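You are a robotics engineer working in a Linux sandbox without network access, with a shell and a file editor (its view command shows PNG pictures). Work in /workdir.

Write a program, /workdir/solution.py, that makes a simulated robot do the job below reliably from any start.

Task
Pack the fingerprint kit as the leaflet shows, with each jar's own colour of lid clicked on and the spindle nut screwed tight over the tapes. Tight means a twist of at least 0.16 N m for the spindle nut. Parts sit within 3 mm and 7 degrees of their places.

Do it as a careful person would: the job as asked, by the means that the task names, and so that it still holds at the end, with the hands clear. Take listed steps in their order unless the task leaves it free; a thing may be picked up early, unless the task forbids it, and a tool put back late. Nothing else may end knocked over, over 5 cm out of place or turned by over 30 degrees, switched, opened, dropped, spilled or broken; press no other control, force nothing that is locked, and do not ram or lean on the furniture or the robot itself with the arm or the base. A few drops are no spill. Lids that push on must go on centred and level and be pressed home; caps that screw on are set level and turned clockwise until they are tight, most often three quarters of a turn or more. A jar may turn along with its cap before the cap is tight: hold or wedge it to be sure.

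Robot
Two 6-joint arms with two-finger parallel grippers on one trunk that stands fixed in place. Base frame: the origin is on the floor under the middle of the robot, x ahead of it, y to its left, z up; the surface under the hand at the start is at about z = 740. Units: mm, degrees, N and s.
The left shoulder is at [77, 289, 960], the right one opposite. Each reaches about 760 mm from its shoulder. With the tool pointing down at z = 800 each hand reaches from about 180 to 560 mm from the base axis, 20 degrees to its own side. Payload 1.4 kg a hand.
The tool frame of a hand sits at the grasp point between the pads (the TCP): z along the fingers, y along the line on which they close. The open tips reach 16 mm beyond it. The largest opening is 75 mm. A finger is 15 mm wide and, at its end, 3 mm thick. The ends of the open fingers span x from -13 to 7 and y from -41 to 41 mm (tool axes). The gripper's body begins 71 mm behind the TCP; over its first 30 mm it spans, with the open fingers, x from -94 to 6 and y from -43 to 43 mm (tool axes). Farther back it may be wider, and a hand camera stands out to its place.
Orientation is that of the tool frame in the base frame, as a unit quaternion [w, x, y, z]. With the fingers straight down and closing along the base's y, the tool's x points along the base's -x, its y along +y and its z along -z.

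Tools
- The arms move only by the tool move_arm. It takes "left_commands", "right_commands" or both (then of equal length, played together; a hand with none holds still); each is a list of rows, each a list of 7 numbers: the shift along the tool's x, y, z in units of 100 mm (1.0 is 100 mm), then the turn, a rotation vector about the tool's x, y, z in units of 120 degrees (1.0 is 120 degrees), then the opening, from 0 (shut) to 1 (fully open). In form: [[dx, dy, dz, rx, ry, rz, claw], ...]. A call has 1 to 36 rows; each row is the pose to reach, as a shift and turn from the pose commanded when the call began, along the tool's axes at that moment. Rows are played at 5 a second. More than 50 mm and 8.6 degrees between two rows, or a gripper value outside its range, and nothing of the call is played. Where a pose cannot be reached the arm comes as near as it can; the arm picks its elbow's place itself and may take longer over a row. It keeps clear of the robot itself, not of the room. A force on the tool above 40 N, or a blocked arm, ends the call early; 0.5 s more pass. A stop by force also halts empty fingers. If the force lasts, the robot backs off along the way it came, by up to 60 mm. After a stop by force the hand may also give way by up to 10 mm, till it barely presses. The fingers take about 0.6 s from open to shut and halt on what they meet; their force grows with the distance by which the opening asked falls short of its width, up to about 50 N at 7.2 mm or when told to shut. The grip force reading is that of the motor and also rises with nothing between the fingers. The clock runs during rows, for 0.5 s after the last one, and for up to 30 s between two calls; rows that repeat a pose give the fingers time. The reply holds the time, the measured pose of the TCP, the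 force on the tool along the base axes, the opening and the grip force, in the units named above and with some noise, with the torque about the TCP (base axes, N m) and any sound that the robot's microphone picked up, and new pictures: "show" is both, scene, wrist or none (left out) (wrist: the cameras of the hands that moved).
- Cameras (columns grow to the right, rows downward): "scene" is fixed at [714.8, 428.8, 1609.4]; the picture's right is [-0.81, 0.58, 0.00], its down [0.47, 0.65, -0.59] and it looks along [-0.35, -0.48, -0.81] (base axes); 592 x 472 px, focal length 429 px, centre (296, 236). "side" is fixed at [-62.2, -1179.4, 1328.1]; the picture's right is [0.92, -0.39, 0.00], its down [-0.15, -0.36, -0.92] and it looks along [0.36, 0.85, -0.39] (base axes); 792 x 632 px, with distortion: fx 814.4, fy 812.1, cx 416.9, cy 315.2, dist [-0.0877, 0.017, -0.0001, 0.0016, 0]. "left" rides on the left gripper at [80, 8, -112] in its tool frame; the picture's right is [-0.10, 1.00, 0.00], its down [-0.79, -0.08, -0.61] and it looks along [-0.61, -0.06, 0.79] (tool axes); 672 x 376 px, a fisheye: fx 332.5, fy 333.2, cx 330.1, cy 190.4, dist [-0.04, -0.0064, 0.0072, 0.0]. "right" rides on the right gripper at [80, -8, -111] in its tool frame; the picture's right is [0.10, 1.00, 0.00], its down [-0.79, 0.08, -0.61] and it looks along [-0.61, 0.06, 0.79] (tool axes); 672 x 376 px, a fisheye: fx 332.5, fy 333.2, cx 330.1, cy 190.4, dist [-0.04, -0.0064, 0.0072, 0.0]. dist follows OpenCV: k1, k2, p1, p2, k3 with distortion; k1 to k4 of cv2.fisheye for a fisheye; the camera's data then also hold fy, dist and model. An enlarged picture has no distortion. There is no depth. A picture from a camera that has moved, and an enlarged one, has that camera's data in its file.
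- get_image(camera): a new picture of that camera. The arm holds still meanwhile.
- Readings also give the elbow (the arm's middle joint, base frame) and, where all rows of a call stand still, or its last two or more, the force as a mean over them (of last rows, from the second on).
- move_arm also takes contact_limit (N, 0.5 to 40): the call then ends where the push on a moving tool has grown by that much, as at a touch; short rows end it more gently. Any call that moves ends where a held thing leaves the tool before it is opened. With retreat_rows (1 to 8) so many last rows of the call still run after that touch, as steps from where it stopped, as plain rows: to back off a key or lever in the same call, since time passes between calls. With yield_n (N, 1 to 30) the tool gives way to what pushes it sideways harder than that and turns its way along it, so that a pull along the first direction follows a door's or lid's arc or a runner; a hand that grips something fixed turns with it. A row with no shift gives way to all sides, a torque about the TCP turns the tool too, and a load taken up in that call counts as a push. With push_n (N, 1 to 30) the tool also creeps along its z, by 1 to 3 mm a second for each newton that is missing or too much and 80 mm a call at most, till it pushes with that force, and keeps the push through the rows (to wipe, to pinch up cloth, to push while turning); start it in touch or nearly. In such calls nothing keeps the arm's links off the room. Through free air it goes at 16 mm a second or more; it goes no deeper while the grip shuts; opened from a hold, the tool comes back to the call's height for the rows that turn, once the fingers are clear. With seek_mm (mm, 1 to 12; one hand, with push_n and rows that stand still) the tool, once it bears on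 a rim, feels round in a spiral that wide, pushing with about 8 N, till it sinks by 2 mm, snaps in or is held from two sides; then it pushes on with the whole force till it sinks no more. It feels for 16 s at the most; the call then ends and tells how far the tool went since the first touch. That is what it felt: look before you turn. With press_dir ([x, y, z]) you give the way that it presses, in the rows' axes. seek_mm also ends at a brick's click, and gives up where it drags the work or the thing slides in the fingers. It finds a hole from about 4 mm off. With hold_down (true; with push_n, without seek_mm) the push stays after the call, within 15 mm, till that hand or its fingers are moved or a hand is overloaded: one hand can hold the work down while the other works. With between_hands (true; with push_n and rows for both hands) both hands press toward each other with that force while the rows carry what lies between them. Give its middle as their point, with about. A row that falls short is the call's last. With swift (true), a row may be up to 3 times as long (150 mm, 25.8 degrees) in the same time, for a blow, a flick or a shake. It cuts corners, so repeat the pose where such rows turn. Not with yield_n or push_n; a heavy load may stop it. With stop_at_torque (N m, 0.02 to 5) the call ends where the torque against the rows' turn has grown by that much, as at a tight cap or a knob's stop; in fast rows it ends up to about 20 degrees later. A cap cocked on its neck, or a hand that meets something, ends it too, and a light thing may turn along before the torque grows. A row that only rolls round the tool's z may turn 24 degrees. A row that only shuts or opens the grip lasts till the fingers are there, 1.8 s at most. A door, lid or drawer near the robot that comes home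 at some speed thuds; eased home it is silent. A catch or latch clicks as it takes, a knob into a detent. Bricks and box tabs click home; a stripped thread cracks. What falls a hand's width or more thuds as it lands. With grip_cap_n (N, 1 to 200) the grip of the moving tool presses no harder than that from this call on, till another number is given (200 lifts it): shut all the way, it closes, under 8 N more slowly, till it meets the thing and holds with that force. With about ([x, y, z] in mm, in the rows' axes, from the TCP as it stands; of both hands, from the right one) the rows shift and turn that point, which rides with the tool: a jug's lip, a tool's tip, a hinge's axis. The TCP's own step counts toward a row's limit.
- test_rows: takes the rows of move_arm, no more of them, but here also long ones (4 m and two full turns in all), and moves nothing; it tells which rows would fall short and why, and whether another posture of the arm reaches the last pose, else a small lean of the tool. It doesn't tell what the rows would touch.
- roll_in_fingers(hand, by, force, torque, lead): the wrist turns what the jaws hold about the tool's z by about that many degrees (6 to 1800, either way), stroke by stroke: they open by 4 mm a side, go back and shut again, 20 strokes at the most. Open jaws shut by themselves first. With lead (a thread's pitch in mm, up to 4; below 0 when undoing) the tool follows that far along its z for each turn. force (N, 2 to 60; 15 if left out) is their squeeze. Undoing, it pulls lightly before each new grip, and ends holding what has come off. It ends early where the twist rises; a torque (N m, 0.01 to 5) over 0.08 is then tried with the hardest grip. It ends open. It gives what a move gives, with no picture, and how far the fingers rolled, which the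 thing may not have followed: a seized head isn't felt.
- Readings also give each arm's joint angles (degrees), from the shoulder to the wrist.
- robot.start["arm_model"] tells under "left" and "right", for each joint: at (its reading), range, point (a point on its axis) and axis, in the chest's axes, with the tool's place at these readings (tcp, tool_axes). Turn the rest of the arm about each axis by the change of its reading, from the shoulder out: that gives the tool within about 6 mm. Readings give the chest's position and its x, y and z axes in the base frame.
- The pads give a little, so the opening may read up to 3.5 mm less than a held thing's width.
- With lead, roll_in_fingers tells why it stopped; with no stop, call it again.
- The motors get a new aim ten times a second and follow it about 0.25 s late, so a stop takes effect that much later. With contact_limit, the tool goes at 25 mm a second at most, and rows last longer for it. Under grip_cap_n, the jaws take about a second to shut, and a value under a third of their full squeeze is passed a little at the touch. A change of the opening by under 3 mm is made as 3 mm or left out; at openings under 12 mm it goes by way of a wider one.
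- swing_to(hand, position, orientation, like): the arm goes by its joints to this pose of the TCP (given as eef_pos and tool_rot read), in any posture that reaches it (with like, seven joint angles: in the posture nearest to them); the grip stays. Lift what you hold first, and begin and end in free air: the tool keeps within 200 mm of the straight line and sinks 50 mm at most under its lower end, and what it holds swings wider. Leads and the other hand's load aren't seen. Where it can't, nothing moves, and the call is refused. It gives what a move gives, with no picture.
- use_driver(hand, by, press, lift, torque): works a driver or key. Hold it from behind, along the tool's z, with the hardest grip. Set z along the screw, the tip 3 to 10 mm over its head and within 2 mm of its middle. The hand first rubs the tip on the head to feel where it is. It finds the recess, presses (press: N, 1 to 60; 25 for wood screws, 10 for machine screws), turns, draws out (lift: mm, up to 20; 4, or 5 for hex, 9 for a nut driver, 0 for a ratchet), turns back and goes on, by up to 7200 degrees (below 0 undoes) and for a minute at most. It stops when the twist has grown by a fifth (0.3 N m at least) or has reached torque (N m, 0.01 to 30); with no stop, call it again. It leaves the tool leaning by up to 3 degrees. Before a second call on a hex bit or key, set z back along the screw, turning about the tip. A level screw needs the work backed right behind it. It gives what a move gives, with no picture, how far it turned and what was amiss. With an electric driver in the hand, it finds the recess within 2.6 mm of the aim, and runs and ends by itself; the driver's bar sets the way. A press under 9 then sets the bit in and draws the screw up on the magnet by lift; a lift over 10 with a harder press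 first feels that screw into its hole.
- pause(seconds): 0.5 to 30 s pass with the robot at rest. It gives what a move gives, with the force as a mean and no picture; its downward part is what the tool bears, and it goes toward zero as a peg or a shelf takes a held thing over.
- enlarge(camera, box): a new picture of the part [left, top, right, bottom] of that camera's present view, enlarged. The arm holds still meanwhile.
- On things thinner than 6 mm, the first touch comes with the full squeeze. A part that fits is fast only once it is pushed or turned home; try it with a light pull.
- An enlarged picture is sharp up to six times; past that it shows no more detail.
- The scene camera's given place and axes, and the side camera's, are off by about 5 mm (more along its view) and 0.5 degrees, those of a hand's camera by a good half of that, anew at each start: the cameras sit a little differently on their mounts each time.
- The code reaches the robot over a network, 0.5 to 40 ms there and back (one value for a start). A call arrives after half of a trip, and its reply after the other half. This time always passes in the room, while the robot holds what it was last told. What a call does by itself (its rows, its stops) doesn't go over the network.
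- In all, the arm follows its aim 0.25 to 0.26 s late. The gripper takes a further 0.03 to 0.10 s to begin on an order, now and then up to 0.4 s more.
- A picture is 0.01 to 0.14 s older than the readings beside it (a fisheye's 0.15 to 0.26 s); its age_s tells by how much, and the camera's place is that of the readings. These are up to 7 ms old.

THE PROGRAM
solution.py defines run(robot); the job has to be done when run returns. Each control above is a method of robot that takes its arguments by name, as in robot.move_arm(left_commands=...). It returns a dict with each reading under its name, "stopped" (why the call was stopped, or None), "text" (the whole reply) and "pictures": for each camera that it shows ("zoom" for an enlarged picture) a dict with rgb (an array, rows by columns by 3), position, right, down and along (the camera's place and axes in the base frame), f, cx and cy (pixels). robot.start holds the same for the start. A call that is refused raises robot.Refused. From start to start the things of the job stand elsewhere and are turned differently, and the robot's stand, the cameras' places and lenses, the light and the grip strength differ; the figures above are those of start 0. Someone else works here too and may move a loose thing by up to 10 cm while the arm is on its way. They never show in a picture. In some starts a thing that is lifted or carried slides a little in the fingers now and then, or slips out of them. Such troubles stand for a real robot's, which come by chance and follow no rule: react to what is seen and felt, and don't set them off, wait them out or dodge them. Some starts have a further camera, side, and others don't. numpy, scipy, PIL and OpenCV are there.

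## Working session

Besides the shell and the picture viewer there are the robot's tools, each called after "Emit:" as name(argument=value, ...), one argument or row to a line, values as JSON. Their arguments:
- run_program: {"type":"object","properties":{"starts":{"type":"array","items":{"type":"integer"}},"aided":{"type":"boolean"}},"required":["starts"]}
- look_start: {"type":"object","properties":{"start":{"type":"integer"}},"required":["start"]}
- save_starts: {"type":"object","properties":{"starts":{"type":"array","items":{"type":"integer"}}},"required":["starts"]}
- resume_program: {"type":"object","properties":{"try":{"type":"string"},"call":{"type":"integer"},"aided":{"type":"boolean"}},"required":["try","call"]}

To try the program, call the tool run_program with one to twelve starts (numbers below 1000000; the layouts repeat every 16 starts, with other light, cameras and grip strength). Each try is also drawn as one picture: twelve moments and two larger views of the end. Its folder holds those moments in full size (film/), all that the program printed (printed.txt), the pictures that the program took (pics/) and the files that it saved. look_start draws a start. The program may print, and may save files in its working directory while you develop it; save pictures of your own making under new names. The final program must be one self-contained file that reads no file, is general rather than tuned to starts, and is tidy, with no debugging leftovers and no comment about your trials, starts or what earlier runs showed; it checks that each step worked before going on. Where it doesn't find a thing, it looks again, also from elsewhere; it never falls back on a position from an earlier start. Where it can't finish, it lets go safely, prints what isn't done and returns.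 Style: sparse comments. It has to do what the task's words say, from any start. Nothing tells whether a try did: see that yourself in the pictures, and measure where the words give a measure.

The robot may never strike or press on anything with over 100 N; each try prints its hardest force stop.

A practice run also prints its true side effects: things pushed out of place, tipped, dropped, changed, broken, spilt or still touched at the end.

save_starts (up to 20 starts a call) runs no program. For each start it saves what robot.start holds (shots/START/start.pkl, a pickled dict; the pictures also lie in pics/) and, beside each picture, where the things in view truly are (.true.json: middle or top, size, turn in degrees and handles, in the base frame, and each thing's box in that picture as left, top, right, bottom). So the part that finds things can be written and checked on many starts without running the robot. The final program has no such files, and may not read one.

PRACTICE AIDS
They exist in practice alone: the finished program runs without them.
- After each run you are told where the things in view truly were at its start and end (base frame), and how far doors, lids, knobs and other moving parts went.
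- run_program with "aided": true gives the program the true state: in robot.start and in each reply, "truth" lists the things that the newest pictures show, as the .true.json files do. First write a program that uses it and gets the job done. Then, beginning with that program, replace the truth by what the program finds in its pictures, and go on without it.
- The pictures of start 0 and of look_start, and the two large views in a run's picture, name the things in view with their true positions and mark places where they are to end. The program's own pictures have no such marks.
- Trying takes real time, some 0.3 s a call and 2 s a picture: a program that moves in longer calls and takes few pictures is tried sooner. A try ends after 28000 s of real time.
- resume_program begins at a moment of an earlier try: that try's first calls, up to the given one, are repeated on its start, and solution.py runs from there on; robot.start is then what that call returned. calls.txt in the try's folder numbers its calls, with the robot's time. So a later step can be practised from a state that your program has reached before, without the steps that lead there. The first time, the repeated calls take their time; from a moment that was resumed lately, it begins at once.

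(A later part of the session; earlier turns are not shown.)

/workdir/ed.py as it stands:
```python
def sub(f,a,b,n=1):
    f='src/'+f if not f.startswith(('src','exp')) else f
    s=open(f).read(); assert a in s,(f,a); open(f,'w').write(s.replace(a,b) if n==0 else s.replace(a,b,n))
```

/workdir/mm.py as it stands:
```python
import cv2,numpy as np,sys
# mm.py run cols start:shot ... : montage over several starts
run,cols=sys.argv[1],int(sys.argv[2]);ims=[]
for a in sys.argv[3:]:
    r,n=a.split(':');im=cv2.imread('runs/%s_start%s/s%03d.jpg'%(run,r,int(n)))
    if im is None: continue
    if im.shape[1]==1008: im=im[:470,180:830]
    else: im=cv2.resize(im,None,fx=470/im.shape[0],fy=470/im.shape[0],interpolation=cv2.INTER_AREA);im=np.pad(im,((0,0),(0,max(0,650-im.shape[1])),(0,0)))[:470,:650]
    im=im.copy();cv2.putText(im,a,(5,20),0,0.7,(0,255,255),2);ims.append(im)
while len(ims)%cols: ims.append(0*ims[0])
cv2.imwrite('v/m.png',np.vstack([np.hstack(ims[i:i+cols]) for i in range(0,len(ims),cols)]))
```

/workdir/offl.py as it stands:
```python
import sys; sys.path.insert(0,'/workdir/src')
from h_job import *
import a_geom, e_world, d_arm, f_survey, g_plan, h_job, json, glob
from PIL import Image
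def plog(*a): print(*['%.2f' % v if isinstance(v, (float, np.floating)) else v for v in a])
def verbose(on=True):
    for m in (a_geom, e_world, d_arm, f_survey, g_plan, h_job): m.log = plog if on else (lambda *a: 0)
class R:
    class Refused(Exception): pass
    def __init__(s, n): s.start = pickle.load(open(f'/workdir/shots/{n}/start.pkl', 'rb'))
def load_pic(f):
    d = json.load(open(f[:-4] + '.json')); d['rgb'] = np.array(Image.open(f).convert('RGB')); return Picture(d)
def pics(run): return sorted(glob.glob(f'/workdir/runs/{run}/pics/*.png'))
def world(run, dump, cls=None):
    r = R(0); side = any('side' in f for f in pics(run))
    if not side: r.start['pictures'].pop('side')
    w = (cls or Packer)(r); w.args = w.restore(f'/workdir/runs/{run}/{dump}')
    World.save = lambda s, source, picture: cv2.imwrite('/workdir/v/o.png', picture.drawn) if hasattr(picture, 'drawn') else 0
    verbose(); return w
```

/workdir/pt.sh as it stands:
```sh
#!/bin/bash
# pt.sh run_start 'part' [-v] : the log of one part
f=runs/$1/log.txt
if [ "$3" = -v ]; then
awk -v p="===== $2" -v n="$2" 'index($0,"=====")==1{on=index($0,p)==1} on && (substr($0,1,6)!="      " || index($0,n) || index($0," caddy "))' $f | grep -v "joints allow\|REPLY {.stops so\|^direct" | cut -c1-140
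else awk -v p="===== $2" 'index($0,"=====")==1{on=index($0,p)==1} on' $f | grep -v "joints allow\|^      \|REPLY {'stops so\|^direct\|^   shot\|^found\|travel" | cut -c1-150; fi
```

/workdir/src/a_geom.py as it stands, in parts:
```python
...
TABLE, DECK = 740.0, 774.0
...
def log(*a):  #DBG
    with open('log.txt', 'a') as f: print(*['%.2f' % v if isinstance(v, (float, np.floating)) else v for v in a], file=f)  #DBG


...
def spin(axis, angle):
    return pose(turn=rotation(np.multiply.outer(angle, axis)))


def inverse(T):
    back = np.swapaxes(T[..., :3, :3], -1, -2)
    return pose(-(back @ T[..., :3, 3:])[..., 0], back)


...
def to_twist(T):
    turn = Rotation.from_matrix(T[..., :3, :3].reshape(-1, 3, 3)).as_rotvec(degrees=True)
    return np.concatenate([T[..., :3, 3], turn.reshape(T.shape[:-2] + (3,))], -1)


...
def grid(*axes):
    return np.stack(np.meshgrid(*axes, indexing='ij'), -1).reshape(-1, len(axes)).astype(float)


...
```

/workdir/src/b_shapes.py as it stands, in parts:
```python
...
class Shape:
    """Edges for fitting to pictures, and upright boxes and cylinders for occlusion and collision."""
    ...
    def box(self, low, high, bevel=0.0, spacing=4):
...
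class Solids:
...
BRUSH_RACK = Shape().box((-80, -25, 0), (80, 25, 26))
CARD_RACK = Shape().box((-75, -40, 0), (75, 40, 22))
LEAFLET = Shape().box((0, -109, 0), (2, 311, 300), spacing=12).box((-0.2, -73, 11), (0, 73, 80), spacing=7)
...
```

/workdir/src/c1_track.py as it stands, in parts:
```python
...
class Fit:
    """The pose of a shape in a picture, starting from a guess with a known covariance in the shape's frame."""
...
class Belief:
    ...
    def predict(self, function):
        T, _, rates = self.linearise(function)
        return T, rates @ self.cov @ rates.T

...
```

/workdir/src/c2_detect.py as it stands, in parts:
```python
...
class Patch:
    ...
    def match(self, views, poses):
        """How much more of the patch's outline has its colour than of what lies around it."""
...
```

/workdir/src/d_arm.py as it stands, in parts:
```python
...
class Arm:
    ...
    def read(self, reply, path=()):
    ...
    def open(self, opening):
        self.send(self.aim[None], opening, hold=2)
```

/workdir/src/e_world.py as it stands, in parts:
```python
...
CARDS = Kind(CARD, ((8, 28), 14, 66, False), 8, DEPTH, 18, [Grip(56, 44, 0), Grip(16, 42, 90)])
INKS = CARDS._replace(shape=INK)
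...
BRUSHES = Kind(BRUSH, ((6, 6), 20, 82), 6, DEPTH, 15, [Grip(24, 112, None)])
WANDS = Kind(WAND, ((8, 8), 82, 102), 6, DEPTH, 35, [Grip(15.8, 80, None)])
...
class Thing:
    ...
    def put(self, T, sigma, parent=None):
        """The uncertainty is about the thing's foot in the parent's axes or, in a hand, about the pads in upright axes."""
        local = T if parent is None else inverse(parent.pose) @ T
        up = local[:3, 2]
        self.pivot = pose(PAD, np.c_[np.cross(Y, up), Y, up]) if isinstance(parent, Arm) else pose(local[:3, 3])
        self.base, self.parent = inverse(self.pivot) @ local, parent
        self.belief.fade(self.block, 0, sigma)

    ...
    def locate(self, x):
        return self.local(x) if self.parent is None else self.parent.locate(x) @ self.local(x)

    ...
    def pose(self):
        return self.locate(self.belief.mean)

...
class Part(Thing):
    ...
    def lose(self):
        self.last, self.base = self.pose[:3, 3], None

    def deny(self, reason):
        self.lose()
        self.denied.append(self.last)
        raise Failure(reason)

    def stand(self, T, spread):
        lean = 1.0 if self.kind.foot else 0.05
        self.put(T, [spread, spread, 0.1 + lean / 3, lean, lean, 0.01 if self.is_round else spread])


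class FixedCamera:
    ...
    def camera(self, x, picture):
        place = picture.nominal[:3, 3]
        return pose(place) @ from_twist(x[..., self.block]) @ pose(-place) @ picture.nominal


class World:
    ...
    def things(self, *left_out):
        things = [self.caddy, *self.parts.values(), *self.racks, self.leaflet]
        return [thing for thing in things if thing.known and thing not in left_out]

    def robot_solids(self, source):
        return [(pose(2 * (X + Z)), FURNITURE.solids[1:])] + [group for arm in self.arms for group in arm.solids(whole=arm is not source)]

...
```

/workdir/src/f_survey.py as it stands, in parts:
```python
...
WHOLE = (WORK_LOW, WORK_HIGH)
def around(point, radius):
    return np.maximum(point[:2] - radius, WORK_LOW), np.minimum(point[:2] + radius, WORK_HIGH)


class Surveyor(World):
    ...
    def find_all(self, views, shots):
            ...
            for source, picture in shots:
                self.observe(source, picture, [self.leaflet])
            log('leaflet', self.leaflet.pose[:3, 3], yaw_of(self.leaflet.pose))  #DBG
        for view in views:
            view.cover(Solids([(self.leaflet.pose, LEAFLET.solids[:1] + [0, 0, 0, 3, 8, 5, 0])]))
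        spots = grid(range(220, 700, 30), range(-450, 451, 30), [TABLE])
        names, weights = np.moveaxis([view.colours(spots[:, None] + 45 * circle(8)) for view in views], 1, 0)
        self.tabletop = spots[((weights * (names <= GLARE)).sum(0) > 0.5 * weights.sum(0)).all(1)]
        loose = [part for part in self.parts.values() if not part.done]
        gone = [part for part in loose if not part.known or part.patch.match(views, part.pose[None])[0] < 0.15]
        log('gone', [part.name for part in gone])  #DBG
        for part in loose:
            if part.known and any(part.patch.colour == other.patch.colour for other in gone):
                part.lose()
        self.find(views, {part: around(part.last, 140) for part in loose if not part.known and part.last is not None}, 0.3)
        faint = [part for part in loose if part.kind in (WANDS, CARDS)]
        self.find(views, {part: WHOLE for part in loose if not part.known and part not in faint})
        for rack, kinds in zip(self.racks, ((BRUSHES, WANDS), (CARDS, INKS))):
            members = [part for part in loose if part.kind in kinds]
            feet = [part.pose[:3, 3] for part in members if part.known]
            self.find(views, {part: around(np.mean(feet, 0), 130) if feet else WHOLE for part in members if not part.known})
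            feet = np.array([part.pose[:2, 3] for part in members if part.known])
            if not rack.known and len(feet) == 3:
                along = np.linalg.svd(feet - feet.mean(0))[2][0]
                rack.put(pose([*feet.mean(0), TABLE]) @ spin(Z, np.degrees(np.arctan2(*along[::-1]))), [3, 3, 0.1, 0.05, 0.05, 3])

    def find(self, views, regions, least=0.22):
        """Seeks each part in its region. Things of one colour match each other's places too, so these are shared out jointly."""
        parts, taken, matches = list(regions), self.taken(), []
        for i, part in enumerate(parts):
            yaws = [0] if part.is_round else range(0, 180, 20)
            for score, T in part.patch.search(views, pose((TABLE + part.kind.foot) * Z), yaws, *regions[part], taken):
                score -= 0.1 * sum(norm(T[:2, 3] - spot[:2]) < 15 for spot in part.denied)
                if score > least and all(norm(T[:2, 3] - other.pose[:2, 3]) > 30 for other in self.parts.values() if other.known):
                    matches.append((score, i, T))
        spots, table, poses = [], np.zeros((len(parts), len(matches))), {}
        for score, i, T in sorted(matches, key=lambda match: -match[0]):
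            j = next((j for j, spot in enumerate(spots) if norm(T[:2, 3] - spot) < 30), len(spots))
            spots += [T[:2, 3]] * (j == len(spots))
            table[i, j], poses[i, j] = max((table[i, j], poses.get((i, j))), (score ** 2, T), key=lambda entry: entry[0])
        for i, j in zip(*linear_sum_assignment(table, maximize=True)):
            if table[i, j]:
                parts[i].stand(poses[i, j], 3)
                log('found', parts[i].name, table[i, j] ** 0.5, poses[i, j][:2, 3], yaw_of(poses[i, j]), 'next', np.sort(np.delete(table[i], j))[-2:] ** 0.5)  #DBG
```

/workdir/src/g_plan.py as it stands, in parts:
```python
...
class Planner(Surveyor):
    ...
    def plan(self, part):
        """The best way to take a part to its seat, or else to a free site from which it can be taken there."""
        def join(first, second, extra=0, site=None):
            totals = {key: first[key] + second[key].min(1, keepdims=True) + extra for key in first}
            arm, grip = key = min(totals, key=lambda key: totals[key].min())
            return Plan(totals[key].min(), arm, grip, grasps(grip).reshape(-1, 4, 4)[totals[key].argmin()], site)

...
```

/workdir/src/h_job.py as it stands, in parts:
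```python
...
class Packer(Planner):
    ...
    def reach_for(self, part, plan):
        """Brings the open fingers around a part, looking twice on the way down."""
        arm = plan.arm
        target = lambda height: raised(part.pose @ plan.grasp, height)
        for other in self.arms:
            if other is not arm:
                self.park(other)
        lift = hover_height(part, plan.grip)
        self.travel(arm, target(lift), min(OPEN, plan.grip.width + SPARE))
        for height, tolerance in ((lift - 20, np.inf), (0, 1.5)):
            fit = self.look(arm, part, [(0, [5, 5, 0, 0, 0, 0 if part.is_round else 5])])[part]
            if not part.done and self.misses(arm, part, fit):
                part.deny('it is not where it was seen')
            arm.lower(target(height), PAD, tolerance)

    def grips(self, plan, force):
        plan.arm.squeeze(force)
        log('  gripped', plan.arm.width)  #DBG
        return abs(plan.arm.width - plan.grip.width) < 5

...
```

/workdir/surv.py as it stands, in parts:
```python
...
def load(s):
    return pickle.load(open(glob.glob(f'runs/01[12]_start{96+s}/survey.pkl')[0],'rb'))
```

View /workdir/v/m.png

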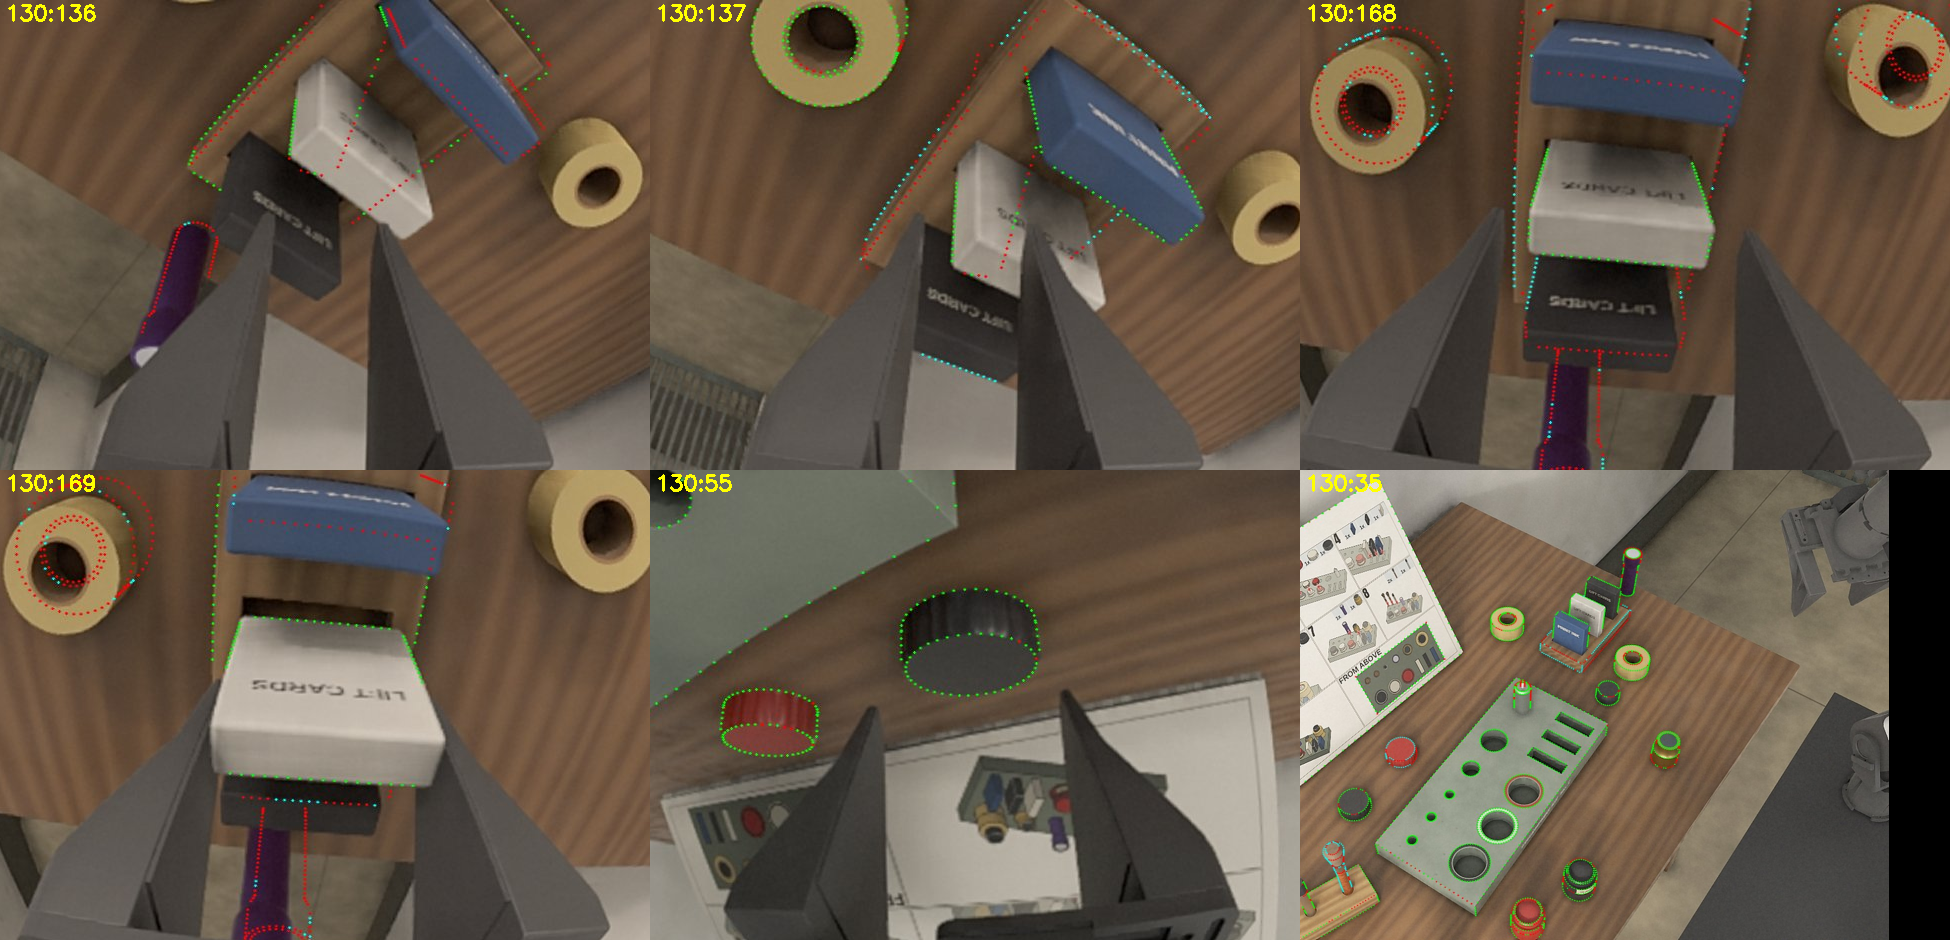

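```bash
cd /workdir && cat > t31.py <<'E'
import glob,re,sys
num=lambda s:[float(x) for x in re.findall(r'-?\d+\.?\d*',s)]
for f in sorted(glob.glob('runs/%s*/log.txt'%sys.argv[1])):
    held=False
    for l in open(f):
        if l.startswith('====='): part=' '.join(l.split()[1:-1]);held=False
        if l.startswith('  gripped'): held=True;k=0
        if l.startswith('   shot') and held: k+=1;shot=l.split()[1]
        if l.startswith(('  entered','  stroke','strokes','FAILURE')): held=False
        if held and l.startswith('    DOUBT '+part):
            v=num(l.split('[')[1])
            if max(map(abs,v[:3]))>2.5: print(f[5:17],part,'look',k,l.split('share')[1].strip())
        if 'slipped' in l or 'thud' in l or 'leaves' in l or 'left the' in l: print(f,l[:200])
E
python3 t31.py '04[01]'; grep -l "slipped\|thud" runs/*/log.txt
```

```text
040_start120 white cards look 1 0.58 0.86 merit 10.03 21.22 [-1.58  0.23 -3.56  0.08  1.66 -0.81]
040_start120 inner brush look 1 0.34 0.59 merit -0.85 9.35 [ 6.22 -0.83  0.1  -0.35 -3.    0.01]
040_start121 white cards look 1 0.60 1.00 merit 9.00 30.14 [ 2.63  0.03 -5.73  0.12 -3.18  0.23]
040_start121 wand look 0 0.54 0.84 merit 6.05 20.11 [ -2.68   1.09 -12.56   0.63   1.31  -0.  ]
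040_start122 outer brush look 2 0.72 0.76 merit 16.31 17.86 [-2.24  0.08 -2.7   0.19  0.59 -0.  ]
040_start122 inner brush look 1 0.36 0.82 merit -0.92 19.54 [ 0.39 -4.87  0.87 -2.19 -0.31  0.  ]
040_start124 loupe look 0 0.90 0.89 merit 18.60 22.83 [ 2.8  -2.04  2.15 -0.69 -0.55 -0.  ]
040_start124 outer brush look 2 0.87 0.87 merit 17.34 23.35 [-2.66  1.31 -0.96  0.54  1.46 -0.01]
040_start126 black cards look 0 1.00 1.00 merit 24.14 28.04 [-0.01  0.68  2.98  0.84 -0.79  0.09]
041_start130 inner brush look 0 0.73 0.83 merit 18.87 20.60 [-3.52 -0.51  1.15 -0.27  2.39 -0.  ]
041_start132 ink box look 1 0.76 0.93 merit 15.41 23.96 [-2.82 -0.4  -0.27 -0.2   2.51  0.09]
041_start133 black jar look 0 0.58 0.63 merit -1.91 10.24 [ 1.84  3.68  3.49  1.88 -0.9  -0.  ]
041_start134 black lid look 0 0.46 0.66 merit 6.12 11.25 [-1.12  0.03  4.21 -0.02 -0.08 -0.02]
041_start134 black lid look 0 0.62 0.74 merit 13.31 14.92 [-0.5  -0.27  3.04  3.13 -1.92 -0.  ]
041_start134 black cards look 0 0.46 0.84 merit 1.68 16.10 [-2.91  2.07 -5.7   2.57  5.63 -4.81]
041_start134 black cards look 1 0.46 0.97 merit 6.75 15.04 [ 6.16 -1.04  4.68 -1.49 -9.73 -0.8 ]
041_start135 black cards look 1 0.79 0.84 merit 23.13 24.60 [ -0.    -0.   -13.68  -0.04  -0.05  -0.1 ]
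```

```bash
cd /workdir && ./pt.sh 041_start135 'black cards' -v | grep -v " caddy ok" | cut -c1-150 | tail -22;  ./pt.sh 041_start134 'black cards' -v | grep -v " caddy ok" | cut -c1-150 | head -30
```

```text
  gripped 55.40
      right caddy NO share 0.98 n 53 of 54 sur 1.40 [-0.49 -0.07 -0.15 -0.08  0.06  0.06]
      right black cards ok share 0.98 n 57 of 56 sur 0.82 [-0.8   0.18  0.11  0.23  0.46  0.07]
   shot 89 t 416.60
  in hand [-0.11  0.18  2.93  0.23  0.41  0.08] 55.40
  bring 1 0.86 96.71 [ 46.04  54.92  61.6   60.06  85.8  -48.15]
  travel right [402.95  14.02 857.44] via 908.33 800.00 room 1.13
      right black cards ok share 0.79 n 44 of 56 sur 0.56 [-0.01  0.02  0.04 -0.01 -0.07 -0.1 ]
    DOUBT black cards right share 0.79 0.84 merit 23.13 24.60 [ -0.    -0.   -13.68  -0.04  -0.05  -0.1 ]
   shot 90 t 423.90
  align [ 0.69  5.08 31.37] 0.95 +- [0.17 0.13 0.24 0.2  0.16 0.23] force [ 6.4  7.5 -0.6]
    lower [0.09 1.44 2.48] dq [-0.12 -0.12 -0.59  0.02  0.67  0.  ] err [-0.04  0.38  0.01  0.04  0.   -0.06]
    DOUBT caddy right share 0.91 0.91 merit 21.38 25.41 [-0.27  0.9   0.43  0.1  -0.05 -0.21]
      right black cards ok share 0.67 n 44 of 66 sur 0.50 [ 0.05 -0.02  0.05 -0.04 -0.07 -0.1 ]
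   shot 91 t 425.90
  align [ 1.72 -0.76 36.83] 0.66 +- [0.21 0.11 0.23 0.17 0.27 0.2 ] force [2.9 3.7 0.8]
    lower [0.09 1.26 2.14] dq [-0.08  0.79  1.27 -1.47  0.    0.  ] err [-0.01  0.19 -0.18  0.16  0.05  0.01]
  entered [-0.81 -0.67 -0.13] 17.50 force 0.90
  entered [-0.06 -0.2   0.59] 8 force 0.70
      right black cards ok share 0.90 n 46 of 51 sur 0.92 [ 0.01  0.18 -0.92 -0.36  0.52 -0.07]
   shot 92 t 435.70
  seated True False [-0.16  0.28 -0.87] 0.51 caddy [375.34 -92.26 773.99]
===== black cards 112.29
plan black cards 1.70 right Grip(width=56, tips=44, heading=0) pitch -0.00 heading 58.56 site None q [ -0.68  35.34  98.82  44.02  94.54 -59
  travel right [ 436.31 -353.12  859.55] via 884.02 800.00 room 1.37
      right black cards NO share 0.41 n 24 of 59 sur 4.47 [ 0.99  0.17 -0.14 -0.08 -0.01  0.08]
    DOUBT black cards right share 0.41 0.72 merit -5.66 6.29 [16.71 -0.32  0.3   0.   -0.19  0.95]
   shot 149 t 624.40
    lower [-0.03 -1.17 -0.62] dq [ 2.12  3.31  0.02 -3.35  0.    0.  ] err [ 0.03 -0.04 -0.06  0.11  0.01 -0.1 ]
      right black cards ok share 0.61 n 36 of 59 sur 3.29 [-0.18  0.06 -0.48  0.06 -0.08 -0.09]
    DOUBT black cards right share 0.61 0.64 merit 9.08 10.94 [ 1.65 -0.25 -0.02 -0.17 -0.08  6.77]
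   shot 150 t 626.60
  colour 0.64 share 0.64 59
    lower [-0.85  0.77 -1.5 ] dq [ 0.64  2.18  4.01 -6.45  0.   -5.7 ] err [-0.11 -0.17 -0.1   0.05  0.03 -0.24]
  off [-0.51  1.08  1.46 -0.08  0.22  0.19]
  gripped 56.40
      right black cards NO share 0.46 n 34 of 58 sur 3.50 [-1.81  1.79 -0.01  1.45 -0.2   0.97]
    DOUBT black cards right share 0.46 0.84 merit 1.68 16.10 [-2.91  2.07 -5.7   2.57  5.63 -4.81]
   shot 151 t 632.90
  in hand [-3.41  2.06 -4.08  2.56  5.42 -4.82] 56.40
  bring 1 1.22 99.13 [ 37.85  20.65 117.79  32.6   86.75 -62.05]
  travel right [ 348.17 -127.36  864.06] via 859.41 360.00 room 1.11
      right black cards ok share 0.46 n 30 of 63 sur 0.93 [ 0.07  0.08 -0.2   0.12  0.06  0.22]
    DOUBT black cards right share 0.46 0.97 merit 6.75 15.04 [ 6.16 -1.04  4.68 -1.49 -9.73 -0.8 ]
   shot 152 t 638.20
  align [-5.11  0.36 55.44] 9.65 +- [0.11 0.11 0.29 0.19 0.14 0.19] force [ 3.3  0.9 -1.6]
    lower [-0.7   1.8  -0.33] dq [ 4.09  8.59 -5.38  3.51  7.05  3.24] err [ 0.01  0.03 -0.16  0.02  0.36  0.22]
      right black cards ok share 0.98 n 65 of 66 sur 0.82 [ 0.05 -0.04  0.05 -0.1   0.03 -0.1 ]
   shot 153 t 641.00
  align [-1.71 -0.7  34.7 ] 0.52 +- [0.09 0.09 0.23 0.13 0.12 0.14] force [-3.2 -4.3  0.1]
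    lower [-1.99  0.17  0.67] dq [-0.27  1.19  0.78 -1.7   0.    0.  ] err [ 0.01  0.13 -0.09 -0.04 -0.06 -0.31]
    lower [0.19 0.18 0.94] dq [ 0.02  0.56  1.   -1.52  0.    0.  ] err [-0.03 -0.22  0.3  -0.13 -0.02 -0.07]
```

```bash
cd /workdir && grep -n "found.* cards\|found ink\|gone" runs/041_start134/log.txt | cut -c1-100; python3 mm.py 041 3 134:149 134:150 134:151; python3 - <<'E'
import glob,re
num=lambda s:[float(x) for x in re.findall(r'-?\d+\.?\d*',s)]
# share of the last look before each grasp, by part
import collections
S=collections.defaultdict(list)
for f in sorted(glob.glob('runs/04[01]*/log.txt')):
    for l in open(f):
        if l.startswith('====='): part=' '.join(l.split()[1:-1]);s=None
        elif l.startswith('      ') and part in l and l.split()[0] in('left','right'): s=num(l.split('share')[1])[0]
        elif l.startswith('    DOUBT '+part): s=num(l.split('share')[1])[1]
        elif l.startswith('  off') and s: S[part].append(s)
for p,s in S.items(): print(p,sorted(s)[:8])
E
```

```text
107:gone ['black jar', 'white jar', 'red jar', 'black lid', 'white lid', 'red lid', 'white cards', '
114:found ink box 0.71 [ 492.17 -258.17] 58.50 next [0. 0.]
123:found white cards 0.52 [ 466.17 -299.33] 58.50 next [0. 0.]
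124:found black cards 0.69 [ 444.5 -340.5] 58.50 next [0. 0.]
422:gone ['black jar']
425:found black cards 0.74 [ 443.01 -341.85] 52.00 next [0. 0.]
885:gone []
black jar [0.53, 0.54, 0.55, 0.57, 0.59, 0.6, 0.6, 0.61]
white jar [0.68, 0.71, 0.72, 0.72, 0.73, 0.74, 0.75, 0.78]
red jar [0.6, 0.63, 0.65, 0.66, 0.67, 0.68, 0.68, 0.69]
black lid [0.05, 0.05, 0.18, 0.28, 0.64, 0.66, 0.69, 0.73]
white lid [0.74, 0.76, 0.78, 0.83, 0.85, 0.86, 0.86, 0.88]
red lid [0.64, 0.7, 0.72, 0.73, 0.76, 0.86, 0.87, 0.9]
white cards [0.6, 0.79, 0.84, 0.91, 0.92, 0.92, 0.93, 0.94]
black cards [0.64, 0.69, 0.78, 0.81, 0.82, 0.82, 0.86, 0.88]
ink box [0.83, 0.83, 0.9, 0.91, 0.93, 0.93, 0.93, 0.93]
lower tape [0.77, 0.77, 0.78, 0.81, 0.81, 0.84, 0.85, 0.86]
upper tape [0.78, 0.78, 0.81, 0.85, 0.86, 0.88, 0.9, 0.91]
spindle nut [0.26, 0.28, 0.35, 0.55, 0.62, 0.66, 0.72, 0.77]
torch [0.62, 0.82, 0.83, 0.83, 0.84, 0.85, 0.85, 0.85]
loupe [0.53, 0.66, 0.82, 0.82, 0.82, 0.83, 0.83, 0.83]
outer brush [0.51, 0.62, 0.64, 0.64, 0.67, 0.69, 0.71, 0.73]
inner brush [0.52, 0.56, 0.62, 0.62, 0.68, 0.68, 0.7, 0.71]
wand [0.67, 0.67, 0.71, 0.71, 0.73, 0.73, 0.75, 0.76]
```

View /workdir/v/m.png

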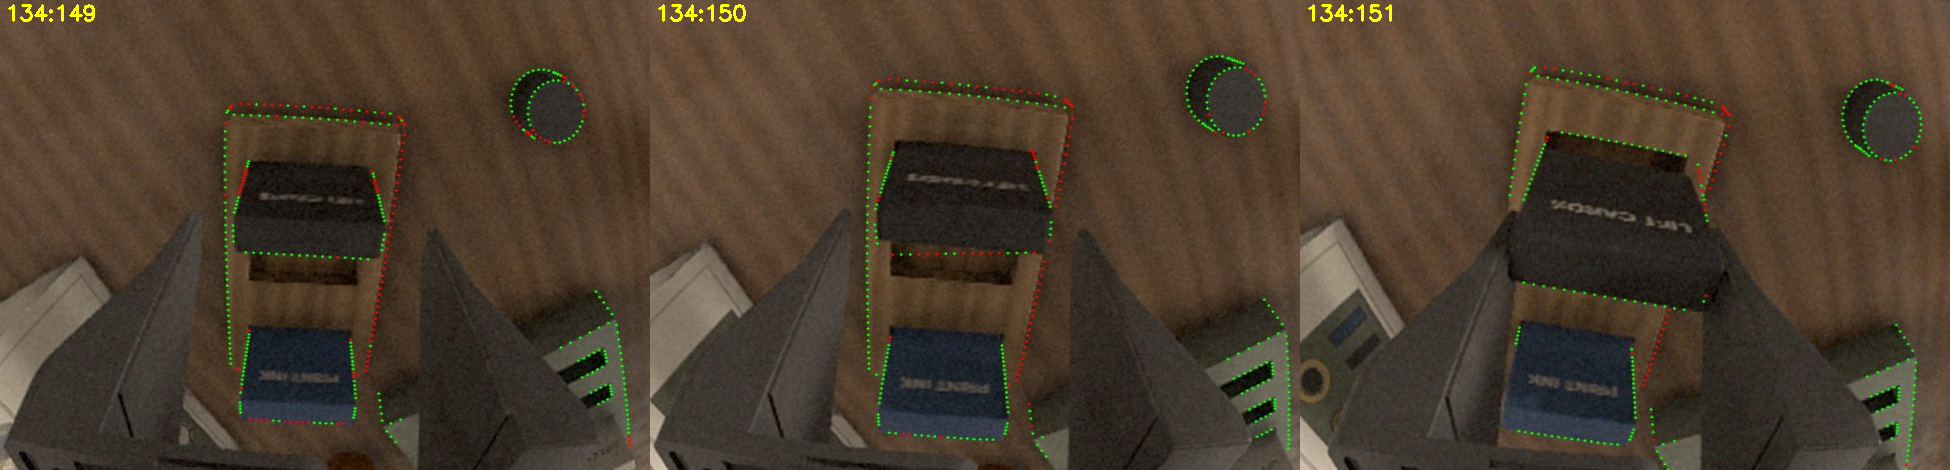

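```bash
cd /workdir && cat > t32.py <<'E'
from offl import *
import collections
L=pickle.load(open('v/inhand.pkl','rb'));out=collections.defaultdict(list)
for run,h,f,name,k in L:
    if k or name not in('black cards','ink box','wand','inner brush') or run<'041': continue
    w=world(run,h);verbose(False);arm=next(a for a in w.arms if a.name==w.args[0]);pic=load_pic(f)
    card=name in('black cards','ink box');rack=w.racks[card]
    T,S=w.belief.predict(lambda x: inverse(arm.camera(x,pic))@rack.locate(x))
    to_camera=inverse(arm.camera(w.belief.mean,pic))
    groups=w.robot_solids(arm)+[(o.pose,o.shape.cores) for o in w.things(rack)]
    for dims in (grid((70,72,73.5,75),(36,37,38,39,40),(20,22)) if card else grid((76,78,80,82),(22,23.5,25,26),(24,26))):
        a,b,c=dims
        fit=Fit(pic,Shape().box((-a,-b,0),(a,b,c)),T,S+np.diag([9,9,0,0,0,1.]),Solids([(to_camera@T_,r) for T_,r in groups]))
        if fit.size>30: out[card,*dims].append(fit.share)
for card in (0,1):
    for k,v in sorted(((k,v) for k,v in out.items() if k[0]==card),key=lambda kv:-np.mean(kv[1]))[:6]: print(np.array(k),'%.2f'%np.mean(v),len(v))
print(np.mean(out[1,75,40,22]),np.mean(out[0,80,25,26]))
E
python3 t32.py
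```

```text
[ 0. 80. 25. 26.] 0.89 14
[ 0. 82. 25. 26.] 0.82 14
[ 0. 78. 25. 26.] 0.82 14
[ 0. 82. 25. 24.] 0.81 13
[ 0. 76. 25. 26.] 0.81 14
[ 0. 80. 25. 24.] 0.80 13
[ 1. 75. 40. 20.] 0.90 15
[ 1.  73.5 40.  20. ] 0.90 15
[ 1. 72. 40. 20.] 0.88 15
[ 1. 70. 40. 20.] 0.87 15
[ 1.  73.5 39.  22. ] 0.87 15
[ 1. 72. 39. 22.] 0.86 15
0.7772105025809137 0.8876849304870901
```

```bash
cd /workdir && python3 - <<'E'
from ed import sub
sub('b_shapes.py',"(75, 40, 22)","(75, 40, 20)")
s=open('src/f_survey.py').read()
a=s.index("        loose = [part for part in self.parts.values() if not part.done]")
b=s.index("    def find(self, views")
s=s[:a]+'''        loose = [part for part in self.parts.values() if not part.done]
        gone = [part for part in loose if not part.known or part.patch.match(views, part.pose[None])[0] < 0.15]
        log('gone', [part.name for part in gone])  #DBG
        for part in loose:
            doubles = not part.kind.foot and any(part.patch.colour == other.patch.colour for other in gone)
            if part.known and (part in gone or doubles):
                part.lose()
        self.find(views, {part: around(part.last, 140) for part in loose if not part.known and part.last is not None}, 0.3)
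        self.find(views, {part: WHOLE for part in loose if not part.known and part.kind not in (WANDS, CARDS)})
        for rack, kinds in zip(self.racks, ((BRUSHES, WANDS), (CARDS, INKS))):
            self.find_row(views, rack, [part for part in loose if part.kind in kinds], gone)

    def find_row(self, views, rack, members, gone):
        """Seeks the faint members of a rack beside the plain ones; the row shows how the rack and its cards are turned."""
        feet = [part.pose[:3, 3] for part in members if part.known]
        self.find(views, {part: around(np.mean(feet, 0), 130) if feet else WHOLE for part in members if not part.known})
        row = [part for part in members if part.known and part.origin is None]
        if len(row) == 3 and any(part in gone for part in row):
            feet = np.array([part.pose[:2, 3] for part in row])
            along = np.linalg.svd(feet - feet.mean(0))[2][0]
            rack.put(pose([*feet.mean(0), TABLE]) @ spin(Z, np.degrees(np.arctan2(*along[::-1]))), [3, 3, 0.1, 0.05, 0.05, 3])
        for part in row:
            if part in gone and rack.known:
                part.stand(pose(part.pose[:3, 3], rack.pose[:3, :3]), 3)

'''+s[b:]
open('src/f_survey.py','w').write(s)
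sub('h_job.py','''        arm = plan.arm
        self.reach_for(part, plan)
        log('  off', to_twist(inverse(part.pose @ plan.grasp) @ arm.pose))  #DBG
        if not self.grips(plan, part.kind.squeeze):
            part.deny('the fingers did not close on it')
''','''        arm, before = plan.arm, (self.belief.mean.copy(), self.belief.cov.copy())
        try:
            self.reach_for(part, plan)
            log('  off', to_twist(inverse(part.pose @ plan.grasp) @ arm.pose))  #DBG
            if not self.grips(plan, part.kind.squeeze):
                part.deny('the fingers did not close on it')
        except Failure:
            self.belief.mean, self.belief.cov = before  # the looks may have fitted the wrong edges
            raise
''')
E
rm v/world*.pkl; (python3 off.py 0 1 2 3 4 5 6 7 > v/a.txt & python3 off.py 8 9 10 11 12 13 14 15 > v/b.txt; wait); cat v/a.txt v/b.txt
```

```text
0  bjar:L-0/8 wjar:L-5/8 rjar:L15/8 blid:L-0/9 wlid:L5/10 rlid:L20/11 wcar:R5/2 bcar:R10/3 ibox:R20/4 ltap:R25/8 utap:R25/7 snut:L25/6 tor:R15/2 lou:R10/2 obru:L-0/0 ibru:L-0/0 wan:L-5/0 37s
1  bjar:L33/11 wjar:L20/9 rjar:L-5/8 blid:L41/16 wlid:L20/11 rlid:L10/10 wcar:R30/14 bcar:R30/14 ibox:R31/15 ltap:R5/5 utap:R-5/3 snut:R10/5 tor:R20/3 lou:R5/1 obru:L49/10 ibru:L42/8 wan:L33/6 32s
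2  bjar:L-5/7 wjar:L-10/8 rjar:R-0/7 blid:L38/14 wlid:L15/10 rlid:R38/14 wcar:R-10/3 bcar:R-5/4 ibox:R-5/3 ltap:R35/8 utap:R10/3 snut:R10/5 tor:R25/4 lou:R10/3 obru:L25/3 ibru:L30/5 wan:L36/8 31s
3  bjar:L-10/7 wjar:L-5/8 rjar:L-5/8 blid:L-5/10 wlid:L-5/9 rlid:R-5/9 wcar:R-5/2 bcar:R-5/2 ibox:R-0/3 ltap:R5/5 utap:R-10/3 snut:R34/8 tor:R-5/0 lou:R-5/2 obru:L5/0 ibru:L-0/1 wan:L-5/1 35s
4  bjar:R-5/8 wjar:L31/11 rjar:L-20/9 blid:R5/9 wlid:L33/13 rlid:R15/10 wcar:R25/7 bcar:R31/9 ibox:R38/12 ltap:R15/6 utap:R15/4 snut:R15/5 tor:R-0/1 lou:R10/2 obru:L42/8 ibru:L35/6 wan:L25/4 36s
5  bjar:R53/16 wjar:L42/14 rjar:L42/14 blid:L51/20 wlid:R33/13 rlid:L36/14 wcar:R51/21 bcar:R5/24>L30/14 ibox:R-5/23>L25/13 ltap:R41/9 utap:L15/4 snut:R51/15 tor:R25/4 lou:R33/7 obru:L46/9 ibru:L40/7 wan:L34/6 37s
6  bjar:L-5/8 wjar:L-5/8 rjar:L-5/7 blid:L-30/16 wlid:L-5/9 rlid:L-15/16 wcar:R-5/1 bcar:R-5/2 ibox:R-5/1 ltap:R-20/6 utap:R-10/3 snut:R-5/4 tor:R-5/1 lou:R15/3 obru:L-0/0 ibru:L-0/0 wan:L-5/1 33s
7  bjar:L40/13 wjar:L30/11 rjar:L-10/9 blid:R-5/10 wlid:L30/13 rlid:L35/13 wcar:R-0/1 bcar:R5/2 ibox:R20/4 ltap:R-5/5 utap:R-0/3 snut:R-0/4 tor:R34/6 lou:R10/2 obru:L41/7 ibru:L33/5 wan:L25/4 34s
8  bjar:L30/10 wjar:L15/8 rjar:L-0/8 blid:L25/12 wlid:L-5/11 rlid:L-0/9 wcar:R-5/1 bcar:R-0/1 ibox:R5/2 ltap:R5/5 utap:R-10/4 snut:R-5/4 tor:R-10/0 lou:R-5/6 obru:L33/5 ibru:L25/4 wan:L-5/2 33s
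9  bjar:L31/11 wjar:L33/11 rjar:L-5/7 blid:L-10/9 wlid:L-5/9 rlid:L44/16 wcar:R-5/3 bcar:R-5/3 ibox:R-0/3 ltap:R-5/5 utap:R-5/3 snut:R25/6 tor:R-5/1 lou:R31/6 obru:L25/4 ibru:L20/3 wan:L20/3 34s
10  bjar:L-5/8 wjar:L-5/8 rjar:L-5/8 blid:L15/10 wlid:L10/10 rlid:L20/11 wcar:R20/6 bcar:R15/4 ibox:R10/3 ltap:R-5/5 utap:R-0/3 snut:L-5/4 tor:L15/2 lou:R5/2 obru:L30/5 ibru:L25/3 wan:L-5/1 33s
11  bjar:R5/7 wjar:L10/8 rjar:L-5/8 blid:L20/12 wlid:L10/9 rlid:L-0/9 wcar:R25/6 bcar:R33/9 ibox:R40/11 ltap:R-20/8 utap:R25/6 snut:R-20/8 tor:R-0/2 lou:R10/2 obru:L-10/2 ibru:L-5/1 wan:L-10/1 35s
12  bjar:L40/13 wjar:L20/9 rjar:L30/10 blid:L15/10 wlid:L20/11 rlid:R15/10 wcar:R-5/2 bcar:R-0/2 ibox:R-0/2 ltap:R15/6 utap:R15/4 snut:R15/5 tor:R-15/3 lou:R15/3 obru:L36/6 ibru:L38/7 wan:L48/10 29s
13  bjar:L-5/8 wjar:L-5/8 rjar:L-5/8 blid:L53/19 wlid:L10/9 rlid:L41/16 wcar:R20/5 bcar:R15/4 ibox:R5/3 ltap:R25/6 utap:R25/5 snut:L42/29 tor:R42/8 lou:R31/7 obru:L30/4 ibru:L30/4 wan:L36/6 45s
14  bjar:L20/9 wjar:L-5/7 rjar:L-5/8 blid:L-5/9 wlid:L34/13 rlid:L10/10 wcar:R-5/1 bcar:R-0/2 ibox:R-5/2 ltap:R-5/5 utap:R-5/3 snut:R-5/4 tor:R25/4 lou:R15/3 obru:L10/1 ibru:L15/1 wan:L15/2 34s
15  bjar:L-5/8 wjar:L-5/8 rjar:L42/13 blid:L20/11 wlid:L-5/9 rlid:R-5/9 wcar:R-5/1 bcar:R5/2 ibox:R-5/2 ltap:R10/5 utap:R-5/3 snut:L-10/25>R-5/4 tor:R-0/1 lou:R-0/2 obru:L5/0 ibru:L10/1 wan:L-5/1 47s
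```

```bash
cd /workdir && cat mk.sh && ls && wc -l src/*.py
```

```text
#!/bin/bash
# mk.sh [-f] files... : concatenates into solution.py; -f strips the #DBG lines
python3 - "$@" <<'P'
import sys
files=sys.argv[1:];final=files[0]=='-f';out=''
for f in files[final:]:
    s=open(f).read()
    if '#MAIN\n' in s: s=s.split('#MAIN\n',1)[1]
    out+=s
if final: out=''.join(l for l in out.splitlines(True) if '#DBG' not in l)
compile(out,'solution.py','exec')
open('solution.py','w').write(out)
P
base.py
cal1.pkl
cal2.py
cal3.py
cam.py
det0.pkl
det8.pkl
drift.py
ed.py
ent.py
exp.py
exp_a.py
exp_cal.py
exp_nut.py
exp_nut2.py
exp_nut3.py
exp_nut4.py
exp_res.py
exp_servo.py
fingerG.npy
fitprof.py
inhand.py
lay.py
lg.sh
log.txt
mk.sh
mm.py
mont.py
off.py
offl.py
old
pics
pt.sh
rim.py
runs
sh.py
shots
slips.py
solution.py
src
st.py
start0
surv.py
t.py
t10.py
t11.py
t12.py
t13.py
t14.py
t15.py
t16.py
t17.py
t18.py
t19.py
t2.py
t20.py
t21.py
t22.py
t23.py
t24.py
t25.py
t26.py
t27.py
t28.py
t29.py
t3.py
t30.py
t31.py
t32.py
t4.py
t5.py
t6.py
t7.py
t8.py
t9.py
v
  209 src/a_geom.py
  164 src/b_shapes.py
  171 src/c1_track.py
  101 src/c2_detect.py
  230 src/d_arm.py
  228 src/e_world.py
  150 src/f_survey.py
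  165 src/g_plan.py
  322 src/h_job.py
 1740 total
```

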